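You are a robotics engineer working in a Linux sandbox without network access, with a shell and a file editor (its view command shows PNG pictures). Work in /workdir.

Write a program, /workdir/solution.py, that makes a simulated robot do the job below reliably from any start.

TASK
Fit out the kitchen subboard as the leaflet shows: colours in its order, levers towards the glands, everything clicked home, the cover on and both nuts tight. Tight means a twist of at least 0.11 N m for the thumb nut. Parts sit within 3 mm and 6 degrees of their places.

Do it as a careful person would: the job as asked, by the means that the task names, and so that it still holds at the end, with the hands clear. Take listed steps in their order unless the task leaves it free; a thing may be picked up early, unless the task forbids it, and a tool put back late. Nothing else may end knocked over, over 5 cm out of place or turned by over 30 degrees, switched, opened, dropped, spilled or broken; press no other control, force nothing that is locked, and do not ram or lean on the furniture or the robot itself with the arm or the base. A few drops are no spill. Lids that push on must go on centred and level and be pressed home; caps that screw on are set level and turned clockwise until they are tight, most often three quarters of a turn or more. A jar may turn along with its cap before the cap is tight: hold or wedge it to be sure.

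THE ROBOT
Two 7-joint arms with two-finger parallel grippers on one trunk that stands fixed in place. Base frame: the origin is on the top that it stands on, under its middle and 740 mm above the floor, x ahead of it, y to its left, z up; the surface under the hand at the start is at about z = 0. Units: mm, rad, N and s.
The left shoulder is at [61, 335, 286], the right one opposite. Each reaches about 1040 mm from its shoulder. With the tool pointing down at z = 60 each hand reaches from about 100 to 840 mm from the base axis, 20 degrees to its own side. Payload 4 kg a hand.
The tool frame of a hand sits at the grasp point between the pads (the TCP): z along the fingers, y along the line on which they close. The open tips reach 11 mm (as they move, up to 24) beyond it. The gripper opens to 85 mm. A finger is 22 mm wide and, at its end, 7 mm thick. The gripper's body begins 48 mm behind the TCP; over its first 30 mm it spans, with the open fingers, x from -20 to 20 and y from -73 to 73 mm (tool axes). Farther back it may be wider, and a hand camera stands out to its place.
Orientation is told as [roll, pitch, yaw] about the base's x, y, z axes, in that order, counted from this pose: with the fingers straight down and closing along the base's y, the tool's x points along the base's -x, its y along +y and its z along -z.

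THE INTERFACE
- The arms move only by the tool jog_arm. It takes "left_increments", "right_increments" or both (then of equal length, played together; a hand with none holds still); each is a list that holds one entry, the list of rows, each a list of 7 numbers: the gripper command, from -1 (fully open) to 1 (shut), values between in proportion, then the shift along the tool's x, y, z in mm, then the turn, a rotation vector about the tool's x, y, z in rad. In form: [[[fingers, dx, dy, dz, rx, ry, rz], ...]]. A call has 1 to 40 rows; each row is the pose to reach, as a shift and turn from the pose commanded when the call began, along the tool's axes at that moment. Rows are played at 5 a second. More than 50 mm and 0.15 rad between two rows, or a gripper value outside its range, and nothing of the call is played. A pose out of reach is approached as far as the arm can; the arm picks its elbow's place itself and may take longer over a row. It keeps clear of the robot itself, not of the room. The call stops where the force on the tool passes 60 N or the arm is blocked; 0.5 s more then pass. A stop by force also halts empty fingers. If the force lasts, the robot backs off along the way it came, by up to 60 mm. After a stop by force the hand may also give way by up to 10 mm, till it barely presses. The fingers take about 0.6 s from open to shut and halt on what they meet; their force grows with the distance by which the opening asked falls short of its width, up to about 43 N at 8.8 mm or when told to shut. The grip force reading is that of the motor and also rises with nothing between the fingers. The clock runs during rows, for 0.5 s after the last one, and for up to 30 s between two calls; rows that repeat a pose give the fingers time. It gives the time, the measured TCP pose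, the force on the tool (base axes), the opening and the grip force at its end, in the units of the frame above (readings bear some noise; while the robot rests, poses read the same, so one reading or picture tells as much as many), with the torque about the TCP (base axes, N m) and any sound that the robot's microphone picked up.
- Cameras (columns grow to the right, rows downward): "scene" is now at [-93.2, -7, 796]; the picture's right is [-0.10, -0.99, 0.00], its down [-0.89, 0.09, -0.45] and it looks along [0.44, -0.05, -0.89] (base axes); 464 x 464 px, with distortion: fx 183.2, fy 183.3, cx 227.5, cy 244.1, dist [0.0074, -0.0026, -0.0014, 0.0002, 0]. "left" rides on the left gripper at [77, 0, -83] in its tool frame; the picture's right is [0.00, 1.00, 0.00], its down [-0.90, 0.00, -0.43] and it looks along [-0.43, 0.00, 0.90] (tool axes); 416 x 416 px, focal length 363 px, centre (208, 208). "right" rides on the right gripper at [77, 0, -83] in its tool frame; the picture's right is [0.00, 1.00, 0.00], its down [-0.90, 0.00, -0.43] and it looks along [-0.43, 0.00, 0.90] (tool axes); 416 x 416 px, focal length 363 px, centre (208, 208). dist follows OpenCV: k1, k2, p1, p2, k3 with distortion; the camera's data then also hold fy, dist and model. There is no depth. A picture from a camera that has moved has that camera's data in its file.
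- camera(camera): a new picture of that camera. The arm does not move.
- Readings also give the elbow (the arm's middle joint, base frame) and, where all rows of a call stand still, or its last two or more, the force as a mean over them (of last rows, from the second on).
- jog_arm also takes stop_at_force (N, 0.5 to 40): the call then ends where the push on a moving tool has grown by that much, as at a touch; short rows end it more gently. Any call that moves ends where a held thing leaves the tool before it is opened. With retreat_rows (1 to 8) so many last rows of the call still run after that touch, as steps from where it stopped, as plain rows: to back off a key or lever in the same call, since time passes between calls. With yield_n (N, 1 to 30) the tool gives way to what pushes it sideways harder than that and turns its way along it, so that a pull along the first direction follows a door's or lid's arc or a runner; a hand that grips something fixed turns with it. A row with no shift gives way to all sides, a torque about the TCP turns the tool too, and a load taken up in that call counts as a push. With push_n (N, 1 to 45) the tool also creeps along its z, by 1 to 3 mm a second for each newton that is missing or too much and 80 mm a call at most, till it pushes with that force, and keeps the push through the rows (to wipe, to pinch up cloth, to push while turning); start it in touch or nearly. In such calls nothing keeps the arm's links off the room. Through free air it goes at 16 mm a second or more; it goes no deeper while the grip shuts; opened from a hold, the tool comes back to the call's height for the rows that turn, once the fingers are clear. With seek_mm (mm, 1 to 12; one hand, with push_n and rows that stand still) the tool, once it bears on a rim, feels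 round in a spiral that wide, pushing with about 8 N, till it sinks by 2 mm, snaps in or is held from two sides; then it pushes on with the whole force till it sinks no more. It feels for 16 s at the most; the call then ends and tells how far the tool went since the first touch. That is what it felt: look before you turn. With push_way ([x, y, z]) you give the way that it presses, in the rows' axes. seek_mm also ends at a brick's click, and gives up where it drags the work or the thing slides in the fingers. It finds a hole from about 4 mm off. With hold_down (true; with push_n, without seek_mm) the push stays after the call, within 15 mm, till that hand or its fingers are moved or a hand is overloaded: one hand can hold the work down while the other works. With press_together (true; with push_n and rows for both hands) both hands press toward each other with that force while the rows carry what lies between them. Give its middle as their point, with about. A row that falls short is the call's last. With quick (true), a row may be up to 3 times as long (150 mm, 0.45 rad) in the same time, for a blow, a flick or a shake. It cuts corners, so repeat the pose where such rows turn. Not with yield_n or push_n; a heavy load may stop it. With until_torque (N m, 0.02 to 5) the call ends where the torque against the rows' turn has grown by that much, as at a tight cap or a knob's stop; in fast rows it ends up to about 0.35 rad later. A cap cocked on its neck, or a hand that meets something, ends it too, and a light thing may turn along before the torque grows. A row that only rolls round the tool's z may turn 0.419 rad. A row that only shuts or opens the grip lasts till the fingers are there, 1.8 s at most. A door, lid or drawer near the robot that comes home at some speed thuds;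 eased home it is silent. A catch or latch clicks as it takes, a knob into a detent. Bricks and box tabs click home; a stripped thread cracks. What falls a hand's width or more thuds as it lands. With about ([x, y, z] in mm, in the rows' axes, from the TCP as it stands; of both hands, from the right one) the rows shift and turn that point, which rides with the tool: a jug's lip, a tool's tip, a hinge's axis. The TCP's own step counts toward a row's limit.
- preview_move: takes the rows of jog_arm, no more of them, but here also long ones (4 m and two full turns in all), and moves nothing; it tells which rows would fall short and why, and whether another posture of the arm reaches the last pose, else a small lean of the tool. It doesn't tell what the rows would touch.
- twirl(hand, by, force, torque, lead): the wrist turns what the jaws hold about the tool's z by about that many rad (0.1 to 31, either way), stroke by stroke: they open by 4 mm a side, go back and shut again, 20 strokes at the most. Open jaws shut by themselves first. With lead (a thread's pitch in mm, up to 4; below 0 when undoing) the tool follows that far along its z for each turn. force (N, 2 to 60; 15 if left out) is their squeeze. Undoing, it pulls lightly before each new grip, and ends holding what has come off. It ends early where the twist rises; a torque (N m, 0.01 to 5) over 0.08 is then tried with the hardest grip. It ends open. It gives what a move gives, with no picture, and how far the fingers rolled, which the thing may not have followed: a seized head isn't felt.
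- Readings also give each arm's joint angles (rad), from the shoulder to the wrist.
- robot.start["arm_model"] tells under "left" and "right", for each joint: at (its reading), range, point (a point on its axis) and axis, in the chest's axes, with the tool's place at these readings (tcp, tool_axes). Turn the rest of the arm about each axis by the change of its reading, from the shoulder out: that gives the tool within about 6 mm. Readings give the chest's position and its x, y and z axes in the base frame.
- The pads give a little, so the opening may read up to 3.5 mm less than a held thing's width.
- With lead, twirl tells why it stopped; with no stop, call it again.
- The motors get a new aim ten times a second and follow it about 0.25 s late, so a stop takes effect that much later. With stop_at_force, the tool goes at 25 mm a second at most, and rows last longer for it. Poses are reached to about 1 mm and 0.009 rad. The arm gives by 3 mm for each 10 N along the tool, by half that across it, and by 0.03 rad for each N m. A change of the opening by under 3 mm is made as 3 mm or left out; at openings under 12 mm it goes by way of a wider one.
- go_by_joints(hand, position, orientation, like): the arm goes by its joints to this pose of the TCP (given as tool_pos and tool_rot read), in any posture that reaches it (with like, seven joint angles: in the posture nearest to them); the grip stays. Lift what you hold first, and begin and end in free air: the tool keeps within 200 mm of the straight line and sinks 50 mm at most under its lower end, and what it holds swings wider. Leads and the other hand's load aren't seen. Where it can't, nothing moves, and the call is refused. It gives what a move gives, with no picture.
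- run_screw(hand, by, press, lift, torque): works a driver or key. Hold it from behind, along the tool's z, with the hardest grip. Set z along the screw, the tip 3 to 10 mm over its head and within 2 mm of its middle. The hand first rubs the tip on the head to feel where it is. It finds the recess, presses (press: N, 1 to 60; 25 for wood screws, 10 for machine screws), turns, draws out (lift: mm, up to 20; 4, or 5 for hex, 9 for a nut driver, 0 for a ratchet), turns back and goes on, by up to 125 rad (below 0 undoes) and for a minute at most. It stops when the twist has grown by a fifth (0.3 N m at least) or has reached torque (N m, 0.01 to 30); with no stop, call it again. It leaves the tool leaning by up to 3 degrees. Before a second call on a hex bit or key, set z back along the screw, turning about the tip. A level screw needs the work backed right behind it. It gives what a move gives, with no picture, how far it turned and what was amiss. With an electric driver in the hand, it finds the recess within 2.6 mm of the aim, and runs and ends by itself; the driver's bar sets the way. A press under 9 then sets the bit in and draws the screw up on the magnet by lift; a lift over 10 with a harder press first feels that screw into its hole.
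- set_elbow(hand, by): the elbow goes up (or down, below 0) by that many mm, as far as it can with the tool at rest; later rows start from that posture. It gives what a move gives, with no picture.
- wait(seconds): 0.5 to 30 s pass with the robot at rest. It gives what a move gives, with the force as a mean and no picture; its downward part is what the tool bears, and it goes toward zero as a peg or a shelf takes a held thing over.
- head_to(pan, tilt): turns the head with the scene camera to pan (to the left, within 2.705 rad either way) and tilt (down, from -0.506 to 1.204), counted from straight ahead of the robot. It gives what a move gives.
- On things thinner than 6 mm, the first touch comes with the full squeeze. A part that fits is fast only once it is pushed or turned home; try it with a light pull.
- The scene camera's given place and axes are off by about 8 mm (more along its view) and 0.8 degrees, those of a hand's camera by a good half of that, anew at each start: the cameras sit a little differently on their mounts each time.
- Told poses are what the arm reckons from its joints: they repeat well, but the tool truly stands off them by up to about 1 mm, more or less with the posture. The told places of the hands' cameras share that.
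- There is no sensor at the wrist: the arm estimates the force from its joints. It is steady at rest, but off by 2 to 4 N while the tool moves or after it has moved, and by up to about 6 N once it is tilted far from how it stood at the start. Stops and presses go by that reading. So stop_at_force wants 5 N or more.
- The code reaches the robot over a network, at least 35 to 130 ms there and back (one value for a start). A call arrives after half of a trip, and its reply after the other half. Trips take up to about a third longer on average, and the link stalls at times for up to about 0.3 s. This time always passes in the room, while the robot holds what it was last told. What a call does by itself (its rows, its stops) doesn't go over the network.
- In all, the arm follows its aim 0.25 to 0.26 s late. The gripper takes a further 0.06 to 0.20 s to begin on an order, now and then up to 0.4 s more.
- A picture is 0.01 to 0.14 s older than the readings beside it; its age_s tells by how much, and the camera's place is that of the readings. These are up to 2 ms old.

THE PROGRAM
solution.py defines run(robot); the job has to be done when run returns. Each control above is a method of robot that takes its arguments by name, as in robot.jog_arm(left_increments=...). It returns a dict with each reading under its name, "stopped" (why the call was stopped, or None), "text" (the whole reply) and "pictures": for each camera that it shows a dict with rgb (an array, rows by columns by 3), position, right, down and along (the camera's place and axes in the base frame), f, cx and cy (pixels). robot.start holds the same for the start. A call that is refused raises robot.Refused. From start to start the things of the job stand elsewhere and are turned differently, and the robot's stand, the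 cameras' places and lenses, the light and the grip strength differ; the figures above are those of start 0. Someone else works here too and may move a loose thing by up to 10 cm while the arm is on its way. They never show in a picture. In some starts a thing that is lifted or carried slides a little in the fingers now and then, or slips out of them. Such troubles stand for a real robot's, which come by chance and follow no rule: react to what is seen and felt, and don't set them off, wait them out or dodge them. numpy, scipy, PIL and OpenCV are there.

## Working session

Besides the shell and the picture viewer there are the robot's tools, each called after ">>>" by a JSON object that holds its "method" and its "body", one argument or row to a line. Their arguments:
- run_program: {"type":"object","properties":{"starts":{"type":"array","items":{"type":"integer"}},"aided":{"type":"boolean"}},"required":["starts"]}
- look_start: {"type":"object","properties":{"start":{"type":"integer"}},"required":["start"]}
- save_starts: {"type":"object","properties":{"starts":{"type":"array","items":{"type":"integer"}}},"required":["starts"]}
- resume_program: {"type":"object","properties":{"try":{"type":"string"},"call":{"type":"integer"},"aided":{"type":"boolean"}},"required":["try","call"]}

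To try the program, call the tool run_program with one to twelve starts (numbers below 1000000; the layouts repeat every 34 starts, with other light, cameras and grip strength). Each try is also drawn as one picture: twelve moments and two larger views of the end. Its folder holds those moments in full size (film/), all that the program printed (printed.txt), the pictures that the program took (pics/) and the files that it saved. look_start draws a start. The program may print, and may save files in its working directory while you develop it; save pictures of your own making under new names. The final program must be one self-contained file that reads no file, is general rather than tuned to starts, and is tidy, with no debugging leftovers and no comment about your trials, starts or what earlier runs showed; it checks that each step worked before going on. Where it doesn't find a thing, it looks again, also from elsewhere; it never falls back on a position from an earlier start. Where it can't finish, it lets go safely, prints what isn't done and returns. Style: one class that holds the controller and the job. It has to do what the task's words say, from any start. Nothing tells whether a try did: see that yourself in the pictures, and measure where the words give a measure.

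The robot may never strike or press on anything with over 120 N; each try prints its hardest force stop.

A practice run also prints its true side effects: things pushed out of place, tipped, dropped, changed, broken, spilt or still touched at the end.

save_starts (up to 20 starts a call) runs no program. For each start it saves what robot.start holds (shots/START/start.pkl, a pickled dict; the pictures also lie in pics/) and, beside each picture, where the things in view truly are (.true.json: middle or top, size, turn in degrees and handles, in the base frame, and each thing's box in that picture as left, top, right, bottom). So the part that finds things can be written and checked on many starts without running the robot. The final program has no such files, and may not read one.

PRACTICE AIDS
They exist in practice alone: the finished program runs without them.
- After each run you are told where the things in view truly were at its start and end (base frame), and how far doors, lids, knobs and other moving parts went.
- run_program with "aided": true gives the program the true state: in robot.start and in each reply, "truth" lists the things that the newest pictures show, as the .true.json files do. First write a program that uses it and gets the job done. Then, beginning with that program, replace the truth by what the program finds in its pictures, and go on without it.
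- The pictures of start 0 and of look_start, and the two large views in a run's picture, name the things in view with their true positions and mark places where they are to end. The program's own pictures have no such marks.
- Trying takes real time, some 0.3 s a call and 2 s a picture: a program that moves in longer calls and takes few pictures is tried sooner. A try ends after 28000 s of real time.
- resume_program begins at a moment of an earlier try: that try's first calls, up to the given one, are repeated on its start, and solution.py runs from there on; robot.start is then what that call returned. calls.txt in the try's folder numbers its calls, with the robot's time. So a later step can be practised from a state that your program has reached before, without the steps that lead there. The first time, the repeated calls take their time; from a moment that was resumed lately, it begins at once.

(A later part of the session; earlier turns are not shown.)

```bash
cd /workdir; cat dev/src/30_vision.py dev/src/35_edges.py dev/src/45_grasps.py
```

```text
# ---------------------------------------------------------------------------------------- vision

NOMINAL_MOUNT = pose((77, 0, -83), -0.4445 * Y) @ turned(Z, math.pi / 2)


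def view_of(picture):
    """A picture without distortion, with its camera's told pose and where it is overexposed."""
    camera = pose(picture["position"])
    axes = np.transpose([picture["right"], picture["down"], picture["along"]])
    camera[:3, :3] = Rotation.from_matrix(axes).as_matrix()
    focal = np.array([picture["f"], picture.get("fy", picture["f"])])
    centre = np.array([picture["cx"], picture["cy"]]) - 0.5
    rgb = np.ascontiguousarray(picture["rgb"], np.uint8)
    if "dist" in picture:
        lens = np.array([[focal[0], 0, centre[0]], [0, focal[1], centre[1]], [0, 0, 1]])
        rgb = cv2.undistort(rgb, lens, np.array(picture["dist"], float))
    clipped = cv2.GaussianBlur(rgb, (0, 0), 0.6) > 246
    washed_out = (cv2.erode(np.uint8(clipped.all(2)), None) > 0) & (clipped.any(2).mean() > 0.3)
    return Record(camera=camera, focal=focal, centre=centre, rgb=rgb, size=np.array(rgb.shape[1::-1]),
                  clipped=clipped, washed_out=washed_out)


def projected(view, points, camera=None):
    """The pixels of points; far outside the picture for those behind the camera."""
    camera = view.camera if camera is None else camera
    local = (points - camera[:3, 3]) @ camera[:3, :3]
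    return local[..., :2] / np.maximum(local[..., 2:], 1e-3) * view.focal + view.centre


def rays_through(view, pixels, camera=None):
    camera = view.camera if camera is None else camera
    rays = np.c_[(pixels - view.centre) / view.focal, np.ones(len(pixels))] @ camera[:3, :3].T
    return rays / np.linalg.norm(rays, axis=1)[:, None]


def within(view, pixels, border=0):
    return ((pixels >= border) & (pixels <= view.size - 1 - border)).all(-1)


def looked_up(image, pixels, channels=Ellipsis):
    """The values of an image at the pixels nearest to those given."""
    columns, rows = (np.clip(pixels[..., k] + 0.5, 0, image.shape[1 - k] - 1).astype(int) for k in (0, 1))
    return image[rows, columns, channels]


def laid_out(view, points, places, frame=np.eye(4)):
    """The pixels of model points, for each of the places (x, y, yaw) in a frame that it may lie at."""
    lens = np.diag([*view.focal, 1.0])
    lens[:2, 2] = view.centre
    x, y, z, origin = (lens @ (inverse(view.camera) @ frame)[:3]).T[:, :, None]
    cosine, sine = np.cos(places[:, 2]), np.sin(places[:, 2])
    columns = (cosine * x + sine * y, cosine * y - sine * x, z, origin + places[:, 0] * x + places[:, 1] * y)
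    image = np.float32(np.dstack(np.broadcast_arrays(*columns))) @ np.float32(np.c_[points, np.ones(len(points))].T)
    return np.moveaxis(image[:2] / np.maximum(image[2], 1e-3), 0, 2)


def on_table(place):
    return pose((place[0], place[1], 0), place[2] * Z)


def overview(view):
    """How colourless and how light each pixel is, compared with the table ahead of the robot."""
    logs = np.log(view.rgb + np.float32(8))
    warmth, light = logs[..., 0] - logs[..., 2], logs.mean(2)
    ahead = projected(view, grid(np.arange(100, 500, 8), np.arange(-400, 400, 8), [0]))
    table = looked_up(warmth, ahead) > np.percentile(looked_up(warmth, ahead), 40)
    warmth, light = (image - np.median(looked_up(image, ahead[table])) for image in (warmth, light))
    return np.clip(-2 * warmth, 0, 1), light


def spot_enclosure(view):
    """The pose of the enclosure in a head picture; it may be back to front."""
    plain, light = overview(view)
    pattern = np.ones((49, 69), np.float32)
    pattern[5:-5, 5:-5] = 0
    pattern /= -pattern.sum()
    pattern[8:-8, 8:-8] = 1 / (33 * 53)
    steps = np.arange(-900.0, 901, 5)
    found = []
    for yaw in np.radians(np.arange(0, 180, 2.5)):
        points = moved(turned(Z, yaw), np.dstack([*np.meshgrid(steps, steps), np.full((361, 361), 20)]))
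        pixels = projected(view, points)
        score, glare = (cv2.matchTemplate(looked_up(image, pixels), pattern, cv2.TM_CCORR)
                        for image in (plain, light))
        score -= 0.6 * np.maximum(glare, 0)
        score[points[24:-24, 34:-34, 0] < 100] = -1
        row, across = np.unravel_index(score.argmax(), score.shape)
        found.append((score.max(), *points[row + 24, across + 34, :2], yaw))
    return on_table(max(found)[1:])


def spot_leaflet(view, enclosure):
    """The score and the pose of the leaflet behind the enclosure in a head picture."""
    plain, light = overview(view)
    white = plain * np.clip(1 + 1.5 * light, 0, 1)
    slope = np.array([[1, 0, 0], [0, 0.49, 0.87]])
    across, up = np.linspace(-190, 190, 16), np.linspace(15, 290, 10)
    inner = np.vstack([grid(across, [8, 150, 296]), grid([-202, 202], up)]) @ slope
    outer = np.vstack([grid(across, [-12], [0]), np.vstack([grid(across, [316]), grid([-222, 222], up)]) @ slope])
    best = (-1, None)
    for yaw in np.radians(np.arange(-24, 25, 2)):
        places = grid(np.arange(-180, 181, 6), np.arange(90, 280, 6), [yaw])
        inside, outside = (looked_up(white, laid_out(view, points, places, enclosure))
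                           for points in (inner, outer))
        scores = inside.mean(1) - outside.mean(1)
        if scores.max() > best[0]:
            best = (scores.max(), enclosure @ on_table(places[scores.argmax()]))
    return best


OPPONENTS = np.float32([[1, 1, 1], [3, -3, 0], [1.2, 1.2, -2.4]]) / 3
EDGE_BINS = 8
NO_ROBOT = np.full((1, 1), np.inf)
# How readily a fitted pose may shift along and turn about three axes.
ON_TABLE = np.array([10, 10, 0.1, 0.0005, 0.0005, 0.2])
TUMBLED = np.array([10, 10, 10, 0.2, 0.2, 0.2])
SEATED = np.array([1, 1, 1, 0.02, 0.02, 0.02])
HELD_FAST = np.array([0.03, 1, 0.15, 0.001, 0.001, 0.001])
SLIDING = np.array([1, 1, 0.15, 0.001, 0.001, 0.03])
NEARLY_KNOWN = np.array([0.3, 0.3, 0.05, 0.0003, 0.0003, 0.001])


def depth_map(view, body, margin):
    """The distance to a body at each pixel, in steps of four pixels."""
    columns, rows = (np.arange(1.5, side, 4) for side in view.size)
    rays = rays_through(view, grid(rows, columns)[:, ::-1])
    depth = np.float32(cast(body, view.camera[:3, 3], rays, margin)[0]).reshape(len(rows), -1)
    return cv2.resize(depth, tuple(view.size.tolist()), interpolation=cv2.INTER_NEAREST)


def gradients(view):
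    """How clear an edge runs through each pixel, from 0 to 1, and twice the angle of its normal."""
    image = cv2.GaussianBlur(view.colours, (0, 0), 0.7)
    dx, dy = (cv2.Sobel(image, cv2.CV_32F, k, 1 - k, scale=1 / 8) for k in (1, 0))
    xx, xy, yy = (dx * dx).sum(2), (dx * dy).sum(2), (dy * dy).sum(2)
    strength = np.sqrt(np.hypot(xx - yy, 2 * xy)) / (image[..., 0] + 30)
    return np.clip((strength - 0.012) / 0.05, 0, 1), np.arctan2(2 * xy, xx - yy)


def edge_responses(view, spread):
    """For each edge direction, how well an edge of it shows within some pixels; from 0 to 1."""
    strength, double = gradients(view)
    disc = cv2.getStructuringElement(cv2.MORPH_ELLIPSE, (2 * spread + 1,) * 2)
    return np.dstack([cv2.dilate(strength * np.maximum(np.cos(double - math.tau * k / EDGE_BINS), 0) ** 2, disc)
                      for k in range(EDGE_BINS)])


def edge_bin(normals):
    return np.round(np.arctan2(normals[..., 1], normals[..., 0]) * EDGE_BINS / math.pi).astype(int) % EDGE_BINS


def in_sight(view, points, world=None):
    """Which points lie in a picture with neither the robot nor a given body before them."""
    pixels, rays = projected(view, points), points - view.camera[:3, 3]
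    ranges = np.linalg.norm(rays, axis=1)
    seen = within(view, pixels, 4) & (ranges < looked_up(view.robot, pixels))
    if world is not None:
        rays = rays[seen] / ranges[seen, None]
        seen[seen] = cast(world, view.camera[:3, 3], rays, 1.0)[0] > ranges[seen] - 4
    return seen


def shown_edges(view, model, frame, world=None):
    """The points of a model that make edges in a view, with their pixels and the edges' normals."""
    camera = inverse(frame) @ view.camera
    points, ways = model.edges
    rays = points - camera[:3, 3]
    ranges = np.linalg.norm(rays, axis=1)
    seen = cast(model.body, camera[:3, 3], rays / ranges[:, None], -0.02)[0] > ranges - 0.3
    seen[seen] = in_sight(view, moved(frame, points[seen]), world)
    points, ways, pixels = points[seen], ways[seen], projected(view, points[seen], camera)
    along = projected(view, points + ways, camera) - pixels
    lengths = np.linalg.norm(along, axis=1)
    normals = along[:, ::-1] * (-1, 1) / (lengths[:, None] + 1e-9)
    rays = [rays_through(view, pixels + 0.2 * side * normals, camera) for side in SIDES]
    (near, paint, facing), (far, other_paint, other_facing) = (cast(model.body, camera[:3, 3], ray) for ray in rays)
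    step = abs(((rays[0] * near[:, None] - rays[1] * far[:, None]) * facing).sum(1))
    shown = (paint != other_paint) | ((facing * other_facing).sum(1) < 0.8) | (step > 1.5) | model.photographed
    shown &= (lengths * ranges[seen] > 0.35 * view.focal[0]) & ~looked_up(view.washed_out, pixels)
    outward = (far > 1e5).astype(int) - (near > 1e5)
    return Record(points=points[shown], ways=ways[shown], pixels=pixels[shown], normals=normals[shown],
                  outward=outward[shown])


def matched_edges(view, model, frame, radius, world=None):
    """A model's edges in a view, each with the place and weight of the nearest edge of the picture."""
    edges = shown_edges(view, model, frame, world)
    if not len(edges.points):
        edges.offsets = edges.lines = edges.weights = np.zeros(0)
        return edges
    steps = np.arange(-radius - 1, radius + 1.01, 0.25)
    across = edges.pixels[:, None] + steps[:, None] * edges.normals[:, None]
    along = edges.normals[:, None, ::-1] * (-1, 1)
    before, middle, after = (cv2.remap(view.colours, np.float32(across + k * along), None, cv2.INTER_CUBIC)
                             for k in (-1.5, 0, 1.5))
    profile = (before + middle + after) / 3
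    slope = np.linalg.norm(profile[:, 4:] - profile[:, :-4], axis=2)
    aslant = np.linalg.norm(after - before, axis=2)[:, 2:-2] / 3
    contrast = (slope - aslant) / (profile[:, 2:-2, 0] + 30)
    steps = steps[2:-2]
    peaks = (slope[:, 1:-1] >= slope[:, :-2]) & (slope[:, 1:-1] > slope[:, 2:])
    merit = peaks * np.sqrt(np.clip(contrast[:, 1:-1], 0, 0.4)) * np.exp(-(steps[1:-1] / radius) ** 2)
    best, rows = merit.argmax(1) + 1, np.arange(len(merit))
    left, top, right = (slope[rows, best + k] for k in (-1, 0, 1))
    edges.offsets = steps[best] + np.clip((left - right) / np.minimum(left - 2 * top + right, -1e-6), -1, 1) / 8
    edges.lines = (edges.pixels * edges.normals).sum(1) + edges.offsets
    edges.weights = (merit.max(1) > 0) * np.clip((contrast[rows, best] - 0.02) / 0.08, 0, 1)
    return edges


def edge_errors(view, edges, frame, centre):
    """The errors of matched edges in pixels, and their slopes as the model and as the camera move."""
    points = moved(frame, edges.points)
    local = moved(inverse(view.camera), points)
    errors = (projected(view, points) * edges.normals).sum(1) - edges.lines
    flat = edges.normals * view.focal / local[:, 2:]
    slope = np.c_[flat, -(flat * local[:, :2]).sum(1) / local[:, 2]]
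    outer = slope @ view.camera[:3, :3].T
    return errors, np.c_[outer, np.cross(points - centre, outer)], -np.c_[slope, np.cross(local, slope)]


def robust_step(errors, slopes, weights, scale, spread, so_far):
    """The change that best cancels errors, heedless of outliers and within an expected spread."""
    step, prior = np.zeros(len(spread)), 1 / np.square(spread)
    for _ in range(4):
        trust = weights / (1 + ((errors + slopes @ step) / scale) ** 2)
        step = -np.linalg.solve(slopes.T @ (slopes * trust[:, None]) + np.diag(prior),
                                slopes.T @ (trust * errors) + prior * so_far)
    return step


def nudged(frame, centre, step):
    """A pose shifted, and turned about a point."""
    return pose(centre + step[:3], step[3:]) @ pose(-centre) @ frame


def fitted(views, model, frame, reaches=(3.5, 2, 1.2, 0.6), spread=ON_TABLE, world=None, axes=np.eye(3)):
    """The pose that lays a model's edges on those of the pictures, sought within shrinking reaches.

    spread: how readily it may shift along and turn about the given axes.
    """
    basis, so_far = np.kron(np.eye(2), axes), np.zeros(6)
    for reach in reaches:
        centre, parts = moved(frame, model.middle), []
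        for view in views:
            radius = round(max(1.5, reach * view.focal[0] / math.dist(view.camera[:3, 3], centre)) * 2) / 2
            edges = matched_edges(view, model, frame, radius, world)
            parts.append((*edge_errors(view, edges, frame, centre)[:2], edges.weights,
                          np.full(len(edges.points), 0.3 * radius)))
        errors, slopes, weights, scales = map(np.concatenate, zip(*parts))
        step = robust_step(errors, slopes @ basis, weights, scales, spread, so_far)
        frame, so_far = nudged(frame, centre, basis @ step), so_far + step
    return frame


def support(edges):
    """The share of matched edges that the picture shows in their places."""
    return (edges.weights * np.exp(-(edges.offsets / 0.9) ** 2)).sum() / max(len(edges.points), 1)


def best_nearby(views, model, frame, shifts, turns, axes=np.eye(3), world=None):
    """Of a pose's neighbours in the plane of the first two axes, the one whose edges show best."""
    plane = pose(moved(frame, model.middle))
    plane[:3, :3] = axes
    places = grid(shifts, shifts, turns)
    scores = np.zeros(len(places))
    for view in views:
        edges = shown_edges(view, model, frame, world)
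        some = slice(None, None, len(edges.points) // 200 + 1)
        pixels = laid_out(view, moved(inverse(plane) @ frame, edges.points[some]), places, plane)
        scores += looked_up(edge_responses(view, 1), pixels, edge_bin(edges.normals[some])).sum(1)
    return plane @ on_table(places[scores.argmax()]) @ inverse(plane) @ frame


def photographed(view, model, frame, world):
    """A model whose edges are those that a close view really shows on it, printed ones included.

    Marks on its steep faces are left out: they are mostly shadows, which change as it is carried.
    """
    camera, (strength, double) = inverse(frame) @ view.camera, gradients(view)
    pixels = np.argwhere(strength > 0.3)[:, ::-1]
    ranges, _, facing = cast(model.body, camera[:3, 3], rays_through(view, pixels, camera), 0.5)
    on_edge = cdist(pixels, shown_edges(view, model, frame).pixels).min(1, initial=np.inf) < 5
    lasting = (ranges < 1e5) & (on_edge | (facing @ frame[2, :3] > 0.5))
    some = np.random.default_rng(0).permutation(np.nonzero(lasting)[0])[:1500]
    pixels, ranges = pixels[some], ranges[some, None]
    angles = looked_up(double, pixels) / 2
    points, beside = (camera[:3, 3] + ranges * rays_through(view, spots, camera)
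                      for spots in (pixels, pixels + np.c_[-np.sin(angles), np.cos(angles)]))
    ways = (beside - points) / np.linalg.norm(beside - points, axis=1)[:, None]
    looks = Record(**vars(model) | {"edges": (points, ways), "photographed": True})
    edges = matched_edges(view, looks, frame, 1.5, world)
    sharp = edges.weights > 0.3
    ranges = np.linalg.norm(edges.points - camera[:3, 3], axis=1)[:, None]
    points = camera[:3, 3] + ranges * rays_through(view, edges.pixels + edges.offsets[:, None] * edges.normals, camera)
    looks.edges = points[sharp], edges.ways[sharp]
    return looks


def found_in_fingers(view, looks, frame, world):
    """The pose of a photographed thing, which may have turned between the fingers since, or slid; most likely down."""
    def evidence(guess):
        edges = matched_edges(view, looks, guess, 2, world)
        aside = math.dist(moved(guess @ inverse(frame), view.tool[:3, 3])[:2], view.tool[:2, 3])
        return (edges.weights * np.exp(-edges.offsets ** 2)) @ (0.1 + edges.normals[:, 1] ** 2) * 0.95 ** aside

    axes = view.tool[:3, [2, 0, 1]]
    guesses = [pose(-drop * axes[:, :2] @ axes[2, :2]) @ frame for drop in (0, 2, 4, 6, 8)]
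    for reach, turn in ((4, 0.08), (9, 0.18)):
        shifts, turns = np.linspace(-reach, reach, 25), np.linspace(-turn, turn, 15)
        guesses.append(best_nearby([view], looks, frame, shifts, turns, axes, world))
    slid = max((fitted([view], looks, guess, (1.2, 0.8, 0.5), SLIDING, world, axes) for guess in guesses), key=evidence)
    return slid if evidence(slid) > 1.25 * evidence(frame) + 5 else frame


def calibrated(views, mount, enclosure):
    """A hand camera's mount and the enclosure's pose from several views; None if too few show it."""
    matches = []
    for view in views:
        frame = best_nearby([view], ENCLOSURE, enclosure, np.arange(-26, 27, 2), np.radians(np.arange(-5, 6)))
        frame = fitted([view], ENCLOSURE, frame, (4, 3, 2, 1), np.array([10, 10, 10, 0.02, 0.02, 0.05]))
        edges = matched_edges(view, ENCLOSURE, frame, 1.5)
        if support(edges) > 0.4 and len(edges.points) > 150:
            matches.append((view, edges))
    if len(matches) < 4:
        return None
    enclosure = pose(-enclosure[2, 3] * Z) @ enclosure
    spread = np.r_[30, 30, 0.3, 0.003, 0.003, 0.1, [6] * 3, [0.012] * 3, ([0.3] * 3 + [0.001] * 3) * len(matches)]
    so_far, weights = np.zeros(len(spread)), np.concatenate([edges.weights for _, edges in matches]) / 4
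    for scale in (20, 5, 1, 0.5, 0.5):
        errors, slopes = [], []
        for k, (view, edges) in enumerate(matches):
            own = slice(12 + 6 * k, 18 + 6 * k)
            view.camera = view.tool @ mount @ pose(*so_far[own].reshape(2, 3))
            error, by_model, by_camera = edge_errors(view, edges, enclosure, enclosure[:3, 3])
            slope = np.c_[by_model, by_camera, np.zeros((len(error), len(spread) - 12))]
            slope[:, own] = by_camera
            errors.append(error)
            slopes.append(slope)
        step = robust_step(np.concatenate(errors), np.vstack(slopes), weights, scale, spread, so_far)
        enclosure = nudged(enclosure, enclosure[:3, 3], step[:6])
        mount, so_far = mount @ pose(step[6:9], step[9:12]), so_far + step
    return mount, enclosure


# ---------------------------------------------------------------------------------------- grasps

HOVER_HEIGHT, TRAVEL_HEIGHT, RELEASE_HEIGHT = 105.0, 90.0, 2.0
MOST_TILT, MOST_SEATING_TILT = math.radians(64), math.radians(31)


def grasps_of(model):
    """All ways to pinch a model: tool poses in its frame, the widths held, and costs for poor holds."""
    angles = np.radians(np.r_[np.arange(0, 360, 7.5), grid([0, 90, 180, 270], [-3, 3]).sum(1)])
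    offsets, depths = grid((0, -2, 2, -4.5, 4.5, -8, 8, -14, 14, -20, 20), (6, 7.5, 9, 11, 13.5, 16.5, 22, 30)).T
    poses, widths, costs = [], [], []
    for (axis, limits), angle in itertools.product(model.grips, angles):
        sides, centre = np.ptp(limits, axis=1), limits.mean(1)
        width, tip = sides[axis], tip_reach(sides[axis])
        frame = pose(centre)
        frame[:3, :3] = np.roll(np.eye(3), axis - 1, 0)
        frame = frame @ turned(Y, angle)
        shares = [[0] if k == axis else np.linspace(-0.475, 0.475, 20) for k in range(3)]
        across, _, along = (grid(*shares) * sides @ frame[:3, :3]).T
        under = abs(across - offsets[:, None]) < 11
        ends = np.where(under, along, 1000).min(1) + depths
        touched = under & (along < ends[:, None]) & (along > ends[:, None] - 37)
        areas = touched.mean(1) * sides.prod() / width
        tools = frame @ np.array([pose((offset, 0, end - tip)) for offset, end in zip(offsets, ends)])
        probes = np.vstack([grid((-11, 0, 11), (-width / 2 - 5, width / 2 + 5), [tip]), grid((-20, 0, 20), [0], [-48])])
        probes = probes @ tools[:, :3, :3].transpose(0, 2, 1) + tools[:, None, :3, 3]
        clear = gaps(model.body, probes.reshape(-1, 3), 3).reshape(len(tools), -1).min(1) > 1.4
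        lever = abs(touched @ across / (touched.sum(1) + 1e-6) - (model.middle - centre) @ frame[:3, 0])
        cost = 900 / (areas + 1) + 0.12 * lever + 0.25 * abs(offsets) + 0.06 * width
        good = clear & (areas > 26)
        for turn, flip in itertools.product(model.symmetries[:(model.folds + 1) // 2], (0, math.pi)):
            poses.append(turn @ tools[good] @ turned(Z, flip))
            widths.append(np.full(good.sum(), round(width)))
            costs.append(cost[good])
    return Record(poses=np.concatenate(poses), widths=np.concatenate(widths), costs=np.concatenate(costs))


GRASPS = {model.name: grasps_of(model) for model in KINDS}


def rough_grasps(thing):
    """Ways to pinch a thing across its corners, just as it lies. It will turn in the fingers."""
    model, rows = thing.shape, []
    points = grid(*(np.linspace(low, high, 11) for low, high in zip(model.low, model.high)))
    points = np.vstack([points[gaps(model.body, points, 1) < 0.1], model.outline])
    offsets, depths = grid(np.linspace(-1, 1, 9) * min(model.radius, 36), (5, 8, 12, 18)).T
    for lean_x, lean_y, yaw in grid((-0.4, -0.2, 0, 0.2, 0.4), (-0.4, 0, 0.4), np.arange(24) * math.tau / 24):
        frame = inverse(thing.pose) @ pose(middle_of(thing), yaw * Z) @ pose(turn=(lean_x, lean_y, 0)) @ TOOL_DOWN
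        across, closing, along = moved(inverse(frame), points).T
        under = abs(across - offsets[:, None]) < 11
        ends = np.where(under, along, 1000).min(1) + depths
        highs, lows, upper_highs, upper_lows = (
            np.where(under & (along < ends[:, None] - back), side * closing, -1000).max(1)
            for back in (0, 3) for side in (1, -1))
        widths, wedges = highs + lows, highs + lows - upper_highs - upper_lows
        costs = 5 * wedges + 0.4 * abs(offsets) + 60 / depths + 0.2 * widths + 20 * (1 - abs(frame[:3, 1]).max())
        for k in np.nonzero((widths > 7) & (widths < 68) & (wedges < 3))[0]:
            place = (offsets[k], (highs[k] - lows[k]) / 2, ends[k] - tip_reach(0.7 * widths[k]))
            rows.append((frame @ pose(place), math.ceil(widths[k]), costs[k]))
    return Record(**dict(zip(("poses", "widths", "costs"), map(np.array, zip(*rows)))))


def some_of(grasps, index):
    return Record(**{name: values[index] for name, values in vars(grasps).items()})


def only(grasp, width, cost=0.0):
    return Record(poses=grasp[None], widths=np.array([width]), costs=np.array([cost]))


def tilts_over_table(frame, grasps):
    """How far the tool leans in each grasp of a thing; infinite where the hand would meet the table."""
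    tools = frame @ grasps.poses
    tilts = np.arccos(np.clip(-tools[:, 2, 2], -1, 1))
    for width in np.unique(grasps.widths):
        some = np.nonzero((grasps.widths == width) & (tilts < MOST_TILT))[0]
        lowest = (tools[some, 2, :3] @ hand_model(int(width)).sparse.T).min(1) + tools[some, 2, 3]
        tilts[some[lowest < 1.1]] = np.inf
    return np.where(tilts < MOST_TILT, tilts, np.inf)


def way_out(start, back, points):
    """Poses that lead a hand back along its fingers, and then up till all its points may hover."""
    behind = start @ pose(-back * Z)
    return [start, behind, pose(max(HOVER_HEIGHT - moved(behind, points)[:, 2].min(), 0) * Z) @ behind]


def clearance(scene, tools, opening, load=None):
    """The least gap between a scene and a hand at some poses; below zero if it or its load touches."""
    hand, least = hand_model(round(opening)), 6.0
    for tool in tools:
        least = min(least, gaps(scene.body, moved(tool, hand.points), 6).min())
        if least > 0:
            local = moved(inverse(tool), scene.points)
            near = (abs(local[:, :2]) < 110).all(1) & (local[:, 2] < 35)
            least = min(least, (gaps(hand.body, local[near], 18) - scene.margins[near]).min(initial=6))
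        if least > 0 and load is not None and gaps(scene.bare, moved(tool, load), 1).min() < -1.5:
            least = -1
        if least <= 0:
            break
    return least


def is_cramped(scene, tool, width):
    """A quick test: whether the corners of a shut hand's fingers already touch a scene."""
    return gaps(scene.body, moved(tool, hand_model(round(width)).corners), 1).min() <= 0


def is_snug(model, grasp, width):
    """Whether a hand would touch a thing anywhere but with its pads, as it shuts on it."""
    return gaps(model.body, moved(grasp, hand_model(round(width) + 5).points), 2).min() < 1.2


def clear_way(hand, scene, ways, opening, load=None):
    """The first of some ways that an arm can follow without touching, and the gap along it."""
    for way in ways:
        tools = way[:1] + [tool for leg in zip(way, way[1:]) for tool in between(*leg, 24)]
        if roomy(hand, np.array(tools), scene.around[hand]).all():
            if (gap := clearance(scene, tools, opening, load)) > 0:
                return way, gap
    return None, 0


def access(hand, scene, model, frame, grasp, width, step=None):
    """How a hand gets to and from a thing's pose, empty and loaded; None if it can't.

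    With a step, the pose is that step's seat.
    """
    tool, load = frame @ grasp, moved(inverse(grasp), model.outline)
    if clearance(scene, [tool], width) <= 0:
        return None
    points = np.vstack([hand_model(round(width)).sparse, load])
    if step:
        entry = pose(step.aside * frame[:3, 0] * np.sign(frame[:3, 0] @ scene.rail) + step.entry * Z) @ tool
        loaded, gap = clear_way(hand, scene, [[tool] + way_out(entry, 0, points)], width)
    else:
        ways = (way_out(pose(6 * Z) @ tool, back, points) for back in (0, 45, 110))
        loaded, gap = clear_way(hand, scene, ways, width, load)
    for spare, cost in ((7, 0),) if step else ((16, 0), (11, 1), (7.5, 3)):
        ways = (way_out(tool, back, hand_model(round(width)).sparse) for back in (45, 110))
        empty, room = clear_way(hand, scene, ways, width + spare) if loaded else (None, 0)
        if empty:
            return Record(frame=frame, tool=tool, opening=width + spare, empty=empty, loaded=loaded,
                          cost=cost + 6 * math.exp(-min(gap, room) / 1.5))
    return None
```

```bash
cd /workdir; cat dev/src/40_parts.py dev/src/42_strays.py
```

```text
GREY_FROM_TABLE = (-0.19, 0.28, 0)
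# By paint: hue in degrees, saturation and lightness, then the spreads along, across and in lightness.
PALETTE = {TABLE: (-56, 0.34, -0.2, 0.05, 0.035, 0.5), WHITE: (-56, 0.02, 0.6, 0.06, 0.04, 0.3),
           GREY: (-56, 0.0, -0.1, 0.06, 0.04, 0.3), DARK: (-56, 0.03, -0.85, 0.08, 0.05, 0.35),
           BRASS: (-75, 0.65, -0.2, 0.15, 0.06, 0.45), RED: (-2, 0.85, -0.3, 0.25, 0.1, 0.5),
           GREEN: (-144, 0.7, -0.2, 0.2, 0.1, 0.5), BLUE: (124, 0.6, -0.1, 0.15, 0.1, 0.5),
           YELLOW: (-84, 0.85, 0.2, 0.3, 0.07, 0.45), ORANGE: (-56, 0.75, 0.1, 0.2, 0.07, 0.45)}
ALIKE = {WHITE: {WHITE: 1, GREY: 0.7}, GREY: {GREY: 1, WHITE: 0.6, DARK: 0.7}, DARK: {DARK: 1, GREY: 0.7},
         BRASS: {BRASS: 1, YELLOW: 1, ORANGE: 0.5}, YELLOW: {YELLOW: 1, BRASS: 1, ORANGE: 0.7},
         STEEL: {WHITE: 1, GREY: 1, BRASS: 0.7, YELLOW: 0.7, DARK: 0.4}}


def restored(view):
    """A dazzled camera's picture with the overexposed table given back its colour, as far as the blue tells."""
    if not view.lens.dazzled:
        return np.float32(view.rgb)
    seen, ratios = view.rgb + np.float32(8), np.exp(np.float32([view.lens.table_tone[0], 0, view.lens.table_tone[1]]))
    table = (seen / ratios).max(2, keepdims=True) * ratios
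    fits = (view.clipped | (seen > 0.85 * table)).all(2) & ~view.clipped[..., 2]
    return np.where(view.clipped & fits[..., None], table, seen) - 8


def raw_tones(rgb):
    """How much redder and bluer than green each pixel is, and how light."""
    logs = np.log(cv2.GaussianBlur(np.float32(rgb), (0, 0), 0.6) + 8)
    return np.dstack([logs[..., 0] - logs[..., 1], logs[..., 2] - logs[..., 1], logs.mean(2)])


def table_pixels(view, enclosure, world=None):
    """The places where a view has the table in sight."""
    points = moved(enclosure, grid(np.arange(*TABLE_X, 6), np.arange(*TABLE_Y, 6), [0]))
    return projected(view, points[in_sight(view, points, world)])


def table_looks(views, enclosure, world):
    """The raw tone of the table in some views of one camera, and the share of it that is overexposed."""
    places = [(view, table_pixels(view, enclosure, world)) for view in views]
    tones = np.vstack([looked_up(raw_tones(view.rgb), pixels) for view, pixels in places])
    clipped = np.concatenate([looked_up(view.clipped, pixels).any(1) for view, pixels in places])
    return np.median(tones if clipped.all() else tones[~clipped], 0), clipped.mean()


def tones_of(view, enclosure):
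    """How much redder, bluer and lighter than grey each pixel is; the table is the reference."""
    image = raw_tones(restored(view))
    samples = looked_up(image, table_pixels(view, enclosure))
    reference = np.float32([*view.lens.table_tone[:2], np.median(image[..., 2]) - 0.2])
    for reach in (0.15, 0.1, 0.06):
        near = np.linalg.norm(samples[:, :2] - reference[:2], axis=1) < reach
        if near.sum() > 60:
            reference = np.median(samples[near], 0)
    return image - reference - np.float32(GREY_FROM_TABLE)


def paint_chances(tones):
    """For each paint, how well each pixel agrees with it."""
    red, blue, light = np.moveaxis(tones, 2, 0)
    odds = {}
    for paint, (hue, saturation, lightness, *spreads) in PALETTE.items():
        cosine, sine = math.cos(math.radians(hue)), math.sin(math.radians(hue))
        offsets = (cosine * red + sine * blue - saturation, cosine * blue - sine * red, light - lightness)
        squared = sum((offset / spread) ** 2 for offset, spread in zip(offsets, spreads))
        odds[paint] = (4 if paint == TABLE else 1) / math.prod(spreads) / (1 + squared / 6) ** 5
    total = sum(odds.values())
    return {paint: sum(share * odds[other] for other, share in ALIKE.get(paint, {paint: 1}).items()) / total
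            for paint in (*odds, STEEL)}


def prepare(view, enclosure):
    """Adds the maps that matching needs to a view; what it doesn't show counts as undecided."""
    hidden = view.robot < view.camera[2, 3] - 80
    hidden[[0, -1]] = hidden[:, [0, -1]] = True
    view.tones = tones_of(view, enclosure)
    chances = paint_chances(view.tones)
    chances[WHITE][view.washed_out] = 1
    glint = chances[TABLE] * np.clip(view.tones[..., 2] / 0.12 - 0.8, 0, 0.8)
    chances[BRASS] = np.minimum(chances[BRASS] + glint, 1)
    view.chances = {paint: np.where(hidden, 0.5, chance) for paint, chance in chances.items()}
    view.hidden, view.colours = hidden, restored(view) @ OPPONENTS.T


def resting(model, up):
    """The pose of a model that lies on the table, over the origin, with one of its axes up."""
    axis = np.cross(up, Z) + 1e-9 * Y
    frame = turned(axis / np.linalg.norm(axis), math.acos(up[2])) @ pose(-model.middle)
    return pose(-moved(frame, model.outline)[:, 2].min() * Z) @ frame


def template_of(model, up):
    """What shows of a resting model from above, set out round a key spot of one paint."""
    frame, step = resting(model, up), model.spacing / 2
    steps = np.arange(-model.radius - 2, model.radius + 2, step)
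    above = grid(steps, steps, [200])
    distance, paints, _ = cast(placed(frame, model.body), above, -Z)
    tops, paints = above - distance[:, None] * Z, paints.reshape(len(steps), -1)
    depth = sum(step * cv2.distanceTransform(np.uint8(paints == paint), cv2.DIST_L2, 5)
                for paint in np.unique(paints) if paint not in (TABLE, OTHER)).ravel()
    paints = paints.ravel()
    tinted = depth * (paints == TINT)
    rim = 0 < tinted.max() < 2.4
    key = np.argmax(depth + (0 if rim else 2 * tinted))
    deep = (depth > 2.4) | rim & (tinted == tinted.max())
    patches = {paint: np.random.default_rng(0).permutation(tops[deep & (paints == paint)])[:40]
               for paint in np.unique(paints[deep])}
    sky = Record(camera=pose(3000 * Z) @ TOOL_DOWN, focal=np.full(2, 3000.0), centre=np.full(2, 500.0),
                 size=np.full(2, 1000), robot=NO_ROBOT, washed_out=np.zeros((1, 1), bool))
    edges = shown_edges(sky, model, frame)
    some = slice(None, None, len(edges.points) // 70 + 1)
    shift = pose(tops[key] * (-1, -1, 0))
    half_turn = model.folds > 1 and abs(up[2]) == 1
    sides = model.high - model.low
    usual = model is NUT or up[2] == 1 or up[2] == 0 and abs(up) @ sides == min(sides)
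    return Record(model=model, frame=shift @ frame, paint=paints[key], height=tops[key, 2], radius=depth[key], rim=rim,
                  patches={paint: moved(shift, points) for paint, points in patches.items()},
                  edges=moved(shift @ frame, edges.points[some]), edge_count=len(edges.points),
                  usual=1.0 if usual else 0.95 if up[2] and TINT not in model.body.paints else 0.8,
                  ways=np.c_[edges.normals[some, ::-1], np.zeros(len(edges.normals[some]))],
                  yaws=np.arange(0, math.tau / (model.folds if half_turn else 1), min(0.2, 5 / model.radius)))


TEMPLATES = [template_of(model, up) for model in KINDS for up in model.ups]


def chances_of(view, template, paint):
    """How well each pixel agrees with a paint of a template. A narrow rim may look dark in the shade."""
    if paint != TINT:
        return view.chances[paint]
    return np.max([view.chances[tint] for tint in template.model.tints] + [0.7 * template.rim * view.chances[DARK]], 0)


def proposals(view, responses, template, allowed, world):
    """Scores and poses at which a template's paints and edges match a view.

    allowed tells which of some points may belong to the thing.
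    """
    model = template.model
    scale = view.focal[0] / max(view.camera[2, 3] - template.height, 100)
    size, stride = max(2, round(template.radius * scale)), max(2, round(1.3 * model.spacing * scale))
    keyed = cv2.blur(chances_of(view, template, template.paint), (size, size))[::stride, ::stride] > 0.55
    rays = rays_through(view, np.argwhere(keyed)[:, ::-1] * stride)
    rays = rays[rays[:, 2] < -0.6]
    seeds = view.camera[:3, 3] + rays * (template.height - view.camera[2, 3]) / rays[:, 2:]
    seeds = seeds[allowed(seeds)]
    seeds = seeds[in_sight(view, seeds, world) & (gaps(world, seeds, 3) > 2)]
    places = np.c_[np.repeat(seeds[:, :2], len(template.yaws), 0), np.tile(template.yaws, len(seeds))]
    scores = np.ones(len(places))
    for paint, points in template.patches.items():
        pixels = laid_out(view, points[:12], places)
        scores *= (0.1 + looked_up(chances_of(view, template, paint), pixels).mean(1)) ** (1 / len(template.patches))
    keep = np.argsort(-scores + 0.02 * np.sin(np.arange(len(scores))))[:4000]
    keep = keep[scores[keep] > 0.55]
    places, scores = places[keep], scores[keep]
    pixels = laid_out(view, template.edges, places)
    along = laid_out(view, template.edges + template.ways, places) - pixels
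    shown = looked_up(responses, pixels, edge_bin(along[..., ::-1] * (-1, 1)))
    scores *= shown.mean(1)
    found = []
    while len(found) < 12 and scores.max(initial=0) > 0.5:
        best = scores.argmax()
        found.append((scores[best], on_table(places[best]) @ template.frame))
        scores[np.linalg.norm(places[:, :2] - places[best, :2], axis=1) < 0.4 * model.radius] = 0
    return found


def tint_of(model, redness, blueness):
    """The one of a model's tints that comes nearest to a colour."""
    if DARK in model.tints:
        return RED if redness + 0.6 * blueness > 0.25 else DARK
    hue = math.atan2(blueness, redness)
    return min(model.tints, key=lambda tint: abs(wrapped(math.radians(PALETTE[tint][0]) - hue)))


def matt(patches):
    """The points of some patches, if possible without those of brass, which may glint like the bare table."""
    return np.vstack([points for paint, points in patches.items() if paint != BRASS or len(patches) == 1])


def likeness(views, template, frame, world):
    """How well a pose agrees with the pictures, from 0 to 1, and the tint that they show.

    Its edges and paints count, that there is nothing unexplained just outside its outline, and
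    that no picture shows the bare table in its place.
    """
    model, carried = template.model, frame @ inverse(template.frame)
    everything = joined([placed(frame, model.body), world])
    total, weights, missing, tones = 0.0, 0.0, 0.0, []
    for view in views:
        tops = {paint: moved(carried, points) for paint, points in template.patches.items()}
        tops = {paint: projected(view, points[in_sight(view, points, everything)]) for paint, points in tops.items()}
        tops = {paint: pixels for paint, pixels in tops.items() if len(pixels) > len(template.patches[paint]) / 4}
        if not tops:
            continue
        edges = matched_edges(view, model, frame, 2, world)
        weight = len(edges.points) / template.edge_count * 300 / math.dist(view.camera[:3, 3], frame[:3, 3])
        agreement = 1.0
        for paint, pixels in tops.items():
            behind = cast(world, view.camera[:3, 3], rays_through(view, pixels))[1]
            anyway = (behind == paint) | (behind == WHITE) & (paint == GREY)
            chances = looked_up(chances_of(view, template, paint), pixels) * np.where(anyway, 0.4, 1)
            agreement *= (0.1 + 0.9 * chances.mean()) ** (1 / len(tops))
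        ring = (edges.pixels + 3 * edges.outward[:, None] * edges.normals)[edges.outward != 0]
        ring = ring[cast(everything, view.camera[:3, 3], rays_through(view, ring), 1.0)[0] > 1e5]
        around = np.maximum(looked_up(view.chances[TABLE], ring), looked_up(view.washed_out, ring))
        bare = (around.sum() + 2) / (len(ring) + 2.5)
        total += weight * support(edges) * agreement * (0.3 + 0.7 * bare)
        weights += weight
        missing = max(missing, looked_up(view.chances[TABLE], matt(tops)).mean())
        if TINT in tops:
            clear = np.max([looked_up(view.chances[tint], tops[TINT]) for tint in model.tints], 0) > 0.4
            if view.lens.dazzled and model is BREAKER:  # overexposed orange looks yellow
                clear &= ~looked_up(view.clipped[..., 0], tops[TINT])
            tones.extend(looked_up(view.tones, tops[TINT][clear]))
    tint = tint_of(model, *np.median(tones, 0)[:2]) if len(tones) > 2 else None
    return total / (weights + 0.15) * min(1, 1.15 - missing), tint


def sighting(views, template, frame, world):
    """A thing fitted to the views that show it best."""
    marks = moved(frame @ inverse(template.frame), np.vstack([points[:8] for points in template.patches.values()]))
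    rays = [view.camera[:3, 3] - marks.mean(0) for view in views]
    merits = [in_sight(view, marks, world).mean() * ray[2] / (ray @ ray) for view, ray in zip(views, rays)]
    views = [views[k] for k in np.argsort(merits)[::-1][:5] if merits[k] > 0.25 * max(merits)]
    score, tint = 0.0, None
    if views:
        frame = fitted(views[:3], template.model, frame, world=world)
        surface, core = (gaps(world, moved(frame, points), 1).min()
                         for points in (template.model.outline, template.model.body.centres))
        if surface > -1.5 and core > -0.5:
            score, tint = likeness(views, template, frame, world)
    return Record(shape=template.model, template=template, pose=frame, tint=tint,
                  score=score * template.usual, fresh=True, inspected=False, stray=False)


def as_lying(part, frame):
    """A part that was set down in a resting pose, as a thing on the map."""
    ways = [(frame @ turn, template) for turn in part.shape.symmetries for template in TEMPLATES
            if template.model is part.shape]
    frame, template = max(ways, key=lambda way: way[0][2, :3] @ way[1].frame[2, :3])
    return Record(shape=part.shape, tint=part.tint, pose=frame, template=template, score=1.0, inspected=True,
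                  stray=False)


def right_way_up(views, thing, world):
    """A thing as it was sighted; a standing gland or nut upside down if the faint edges of its underside show."""
    faintness = {GLAND.name: 1.35, NUT.name: 1.2}.get(thing.shape.name)
    if not faintness or abs(thing.pose[2, 2]) < 0.9:
        return thing
    twin = as_lying(thing, thing.pose @ pose(2 * thing.shape.middle, math.pi * X))
    twin = sighting(views, twin.template, twin.pose, world)
    inverted, upright = (twin, thing) if thing.pose[2, 2] > 0 else (thing, twin)
    return inverted if faintness * inverted.score > upright.score else upright


def sits_right(views, part, world):
    """Whether pictures show a part in its pose, the right way round and in its colour."""
    model, template, scores = part.shape, template_of(part.shape, Z), []
    for turn in (0, math.pi):
        start = part.pose @ turned(Z, turn)
        frame = fitted(views, model, start, (2.5, 1.5, 1, 0.6), SEATED, world)
        (score, tint), (distance, angle) = likeness(views, template, frame, world), apart(frame, start)
        scores.append(score * (distance < 3.5 and angle < 0.1 and tint in (None, part.tint)))
    return scores[0] > 0.25 and (model.folds > 1 or scores[0] > scores[1])


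def middle_of(thing):
    return moved(thing.pose, thing.shape.middle)


def overlap(first, second):
    """Whether one of two things on the table would lie in, on or under the other."""
    if math.dist(middle_of(first), middle_of(second)) > first.shape.radius + second.shape.radius:
        return False
    return any(heights(placed(one.pose, one.shape.body),
                       moved(two.pose, np.vstack([two.shape.outline, two.shape.body.centres])), -1.0).any()
               for one, two in ((first, second), (second, first)))


def is_gone(view, thing, world):
    """Whether a view shows the bare table where a thing should be."""
    tops = moved(thing.pose @ inverse(thing.template.frame), matt(thing.template.patches))
    shown = tops[in_sight(view, tops, world)]
    return len(shown) > len(tops) / 2 and looked_up(view.chances[TABLE], projected(view, shown)).mean() > 0.65


def alike(first, second, distance):
    """Whether two guesses are much the same."""
    return (first.template is second.template and math.dist(first.pose[:3, 3], second.pose[:3, 3]) < distance
            and min(apart(first.pose @ turn, second.pose)[1] for turn in first.shape.symmetries) < 0.2)


def sightings(views, world, allowed, expected, least=0.33):
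    """The things that the last of some views shows besides a known body, and mere glimpses of others.

    Of two that would overlap, an expected one and a larger one have the better claim.
    """
    view = views[-1]
    responses = edge_responses(view, round(max(2, 2 * view.focal[0] / view.camera[2, 3])))
    responses[view.hidden] = 0.5
    guesses = [Record(shape=thing.shape, template=thing.template, pose=thing.pose, promise=0.9, trust=1.2)
               for thing in expected]
    guesses += [Record(shape=template.model, template=template, pose=frame, promise=score * template.usual, trust=1.0)
                for template in TEMPLATES for score, frame in proposals(view, responses, template, allowed, world)]
    tried, candidates = [], []
    for guess in sorted(guesses, key=lambda item: -item.promise - 9 * item.trust):
        sure = [item for item in candidates if item.score > 0.4]
        if len(tried) < 150 and not any(alike(guess, other, 4) for other in tried) and (guess.trust > 1 or not any(
                alike(guess, item, 4) or item.promise > guess.promise + 0.2 and overlap(item, guess) for item in sure)):
            tried.append(guess)
            candidates.append(Record(**vars(guess) | vars(sighting(views, guess.template, guess.pose, world))))
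    accepted = []
    while candidates := [item for item in candidates if item.score > least / 2]:
        candidates.sort(key=lambda item: (item.score * item.trust > least,
                                          item.score * item.trust * item.shape.radius ** 0.15))
        best, stale = candidates[-1], [item for item in candidates if not item.fresh]
        if not best.fresh or best.score * best.trust <= least and stale:
            vars(stale[-1]).update(vars(sighting(views, stale[-1].template, stale[-1].pose, world)))
        elif best.score * best.trust <= least:
            break
        else:
            accepted.append(right_way_up(views, best, world))
            world = joined([world, placed(best.pose, best.shape.body)])
            candidates = [item for item in candidates[:-1] if not overlap(item, best)]
            for item in candidates:
                item.fresh &= math.dist(item.pose[:3, 3], best.pose[:3, 3]) > best.shape.radius + 110
    return accepted, candidates


# ------------------------------------------------------------------------- parts that lie askew

CELL, CELLS, LAYERS = 3, 134, 44


def from_above(view, corner, paints, world):
    """A view laid flat on the table, a pixel to the mm.

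    For each pixel: its sharp edge as a vector of twice the angle, how well it agrees with a plain face
    of one of some paints, and how high its ray meets a known body.
    """
    steps = np.arange(-200, CELL * CELLS + 200)
    points = corner + grid(steps, steps, [0]).reshape(len(steps), len(steps), 3)
    pixels = np.float32(projected(view, points))
    depth = looked_up(np.minimum(view.robot, depth_map(view, world, -1)), pixels)
    known = view.camera[2, 3] * (1 - depth / np.linalg.norm(points - view.camera[:3, 3], axis=2))
    image = cv2.GaussianBlur(cv2.remap(view.colours, pixels, None, cv2.INTER_CUBIC), (0, 0), 0.6)
    dx, dy = (cv2.Sobel(image, cv2.CV_32F, k, 1 - k, scale=1 / 8) / (image[..., :1] + 30) for k in (0, 1))
    edges = ((dx + 1j * dy) ** 2).sum(2)
    strength = np.sqrt(abs(edges))
    sharp = np.clip((strength - cv2.morphologyEx(strength, cv2.MORPH_OPEN, np.ones((4, 4)))) / 0.035 - 0.15, 0, 1)
    edges *= sharp / (abs(edges) + 1e-9)
    plain = looked_up(np.max([view.chances[paint] for paint in paints], 0), pixels) * (1 - cv2.blur(sharp, (3, 3)))
    return np.float32(np.dstack([edges.real, edges.imag, plain, np.where(within(view, pixels, 2), known, 1000)]))


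def volumes_of(views, corner, paints, world):
    """For each cell of a box on the table, how well the views agree on an edge of each direction, then on
    a plain face of one of some paints, and last whether the cell is free; from 0 to 6."""
    flats, layers = [from_above(view, corner, paints, world) for view in views], []
    turns = np.exp(-1j * math.tau * np.arange(EDGE_BINS) / EDGE_BINS)
    for level in np.arange(0, CELL * LAYERS, CELL / 2):
        total, count = 0, 0.3
        for view, flat in zip(views, flats):
            scale = view.camera[2, 3] / max(view.camera[2, 3] - level, 1)
            shift = (1 - scale) * (view.camera[1::-1, 3] - corner[1::-1]) + 200
            layer = cv2.warpAffine(flat, np.c_[scale * np.eye(2), shift], (CELL * CELLS,) * 2,
                                   flags=cv2.WARP_INVERSE_MAP | cv2.INTER_LINEAR, borderValue=(0, 0, 0, 1000))
            seen = layer[..., 3:] < level + 4
            total, count = total + layer[..., :3] * seen, count + seen
        mean = np.float32(total / np.maximum(count, 2.5))
        channels = [mean[..., :2] @ np.float32([turn.real, -turn.imag]) / 0.45 - 0.6 for turn in turns]
        layers.append([cv2.dilate(channel, np.ones((5, 5)))[::CELL, ::CELL] for channel in channels]
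                      + [1.5 * mean[::CELL, ::CELL, 2] ** 2])
    volumes = maximum_filter1d(np.array(layers), 5, 0)[::2].transpose(1, 2, 3, 0)
    cells = corner + CELL * grid(np.arange(CELLS), np.arange(CELLS), np.arange(LAYERS))
    room = np.concatenate([gaps(world, some, 5) for some in np.array_split(cells, 40)])
    volumes = np.vstack([volumes.reshape(len(volumes), -1) * np.where(room > 3.5, 1, 0.3 * (room > -2)), room > -2])
    return np.uint8(6 * np.clip(volumes, 0, 1) + 0.5)


def leaning_ups(model):
    """The directions in a model that may point up when it lies askew."""
    if model is NUT:
        return [np.array([math.sin(angle), 0, math.cos(angle)]) for angle in np.linspace(0, math.pi, 13)]
    if model is COVER:
        return [turned(axis, 0.7)[2, :3] for axis in grid(*[np.linspace(-1, 1, 21)] * 2, [0])
                if np.linalg.norm(axis) <= 1 and tuple(axis[:2]) >= (0, 0)]
    slopes = np.tan(np.arange(-4, 5) * min(math.pi / 16, 11 / model.radius))
    faces = [(0, 1), (0, -1), (1, 1), (2, 1)] + [(1, -1), (2, -1)] * (model.folds == 1)
    return [side * np.roll(up, turn) / np.linalg.norm(up) for turn, side in faces for up in grid(slopes, slopes, [1])
            if turn or model.folds == 1 or tuple(up[:2]) >= (0, 0)]


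def stray_guesses(views, middle, model, tint, world):
    """Scores and poses of any tilt and height at which a model matches some views near a place, best first."""
    corner = (middle - CELL * CELLS / 2) * (1, 1, 0)
    paints = {WHITE} if model.radius > 50 else {tint if paint == TINT else paint for paint in model.body.paints}
    volumes = volumes_of(views, corner, paints - {OTHER, STEEL}, world)
    strides, guesses = np.array([CELLS * LAYERS, LAYERS, 1]), []
    margin = math.ceil(2 * model.radius / CELL + 1) * strides.sum()
    volumes, size = np.pad(volumes, ((0, 0), (margin, margin))), volumes.shape[1]
    for up in leaning_ups(model):
        template = template_of(model, up)
        some = np.linspace(0, len(template.edges) - 1, 28).astype(int)
        faces = np.resize(max(template.patches.values(), key=len, default=template.edges), (8, 3))
        outline = moved(template.frame, 0.9 * (model.outline - model.middle) + model.middle)
        feet = outline[(outline @ grid((-1, 1), (-1, 1), [-2]).T).argmax(0)]
        points = np.vstack([template.edges[some], faces, feet])
        levels = np.tile(np.arange(LAYERS) * CELL < CELL * LAYERS - points[:, 2].max(), CELLS ** 2)
        for yaw in template.yaws:
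            turn = turned(Z, yaw)
            bins = edge_bin(moved(turn, template.ways[some])[:, 1::-1] * (-1, 1))
            starts = margin + np.int64(np.round(moved(turn, points) / CELL)) @ strides
            scores = np.zeros(size, np.uint8)
            for channel, start in zip([*bins, *[-2] * 8, *[-1] * 4], starts):
                scores += volumes[channel, start:start + size]
            scores *= levels
            best = scores.argmax()
            place = corner + CELL * np.array(np.unravel_index(best, (CELLS, CELLS, LAYERS)))
            guesses.append((scores[best] / 240, pose(place) @ turn @ template.frame))
    return sorted(guesses, key=lambda guess: -guess[0])


def is_refuted(views, thing, world):
    """Whether several views have a thing's place in sight and don't show it lying so."""
    points = moved(thing.pose, thing.shape.outline)
    views = [view for view in views if in_sight(view, points, world).mean() > 0.6]
    return len(views) > 2 and likeness(views, thing.template, thing.pose, world)[0] < 0.15


def strays_in(views, middle, part, world):
    """The poses of any tilt and height in which a part may lie near a place, the likeliest first."""
    model, tried, things = part.shape, [], []

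    def distinct(frame, other):
        return (math.dist(moved(frame, model.middle), moved(other, model.middle)) > 12
                or min(apart(frame @ turn, other)[1] for turn in model.symmetries) > 0.35)

    for promise, frame in stray_guesses(views, middle, model, part.tint, world)[:1500]:
        if len(tried) < 60 and all(distinct(frame, other) for other in tried):
            tried.append(frame)
            frame = fitted(views, model, frame, (5, 3.5, 2.5, 1.5, 1), TUMBLED, world)
            gap = gaps(world, moved(frame, np.vstack([model.edges[0], model.body.centres])), 12).min()
            template = template_of(model, frame[2, :3])
            score, tint = likeness(views, template, frame, world)
            score *= promise * (1 if tint in (None, part.tint) else 0.6)
            score *= math.exp(-(max(abs(gap) - 1.2 - model.radius / 60, 0) / 3) ** 2)
            score *= np.mean(gaps(world, moved(frame, model.body.centres), 1) > -1)
            things.append(Record(shape=model, tint=part.tint, template=template, pose=frame, score=score,
                                 inspected=score > 0.25, stray=True))
    return sorted(things, key=lambda thing: -thing.score)
```

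```bash
cd /workdir; cat dev/src/*.py | cmp - solution.py && echo tidy; df -h . | tail -1; ls runs | grep -c "start5[0-9][0-9]"
```

```text
tidy
/dev/vda        252G   63G   19G  77% /
0
```

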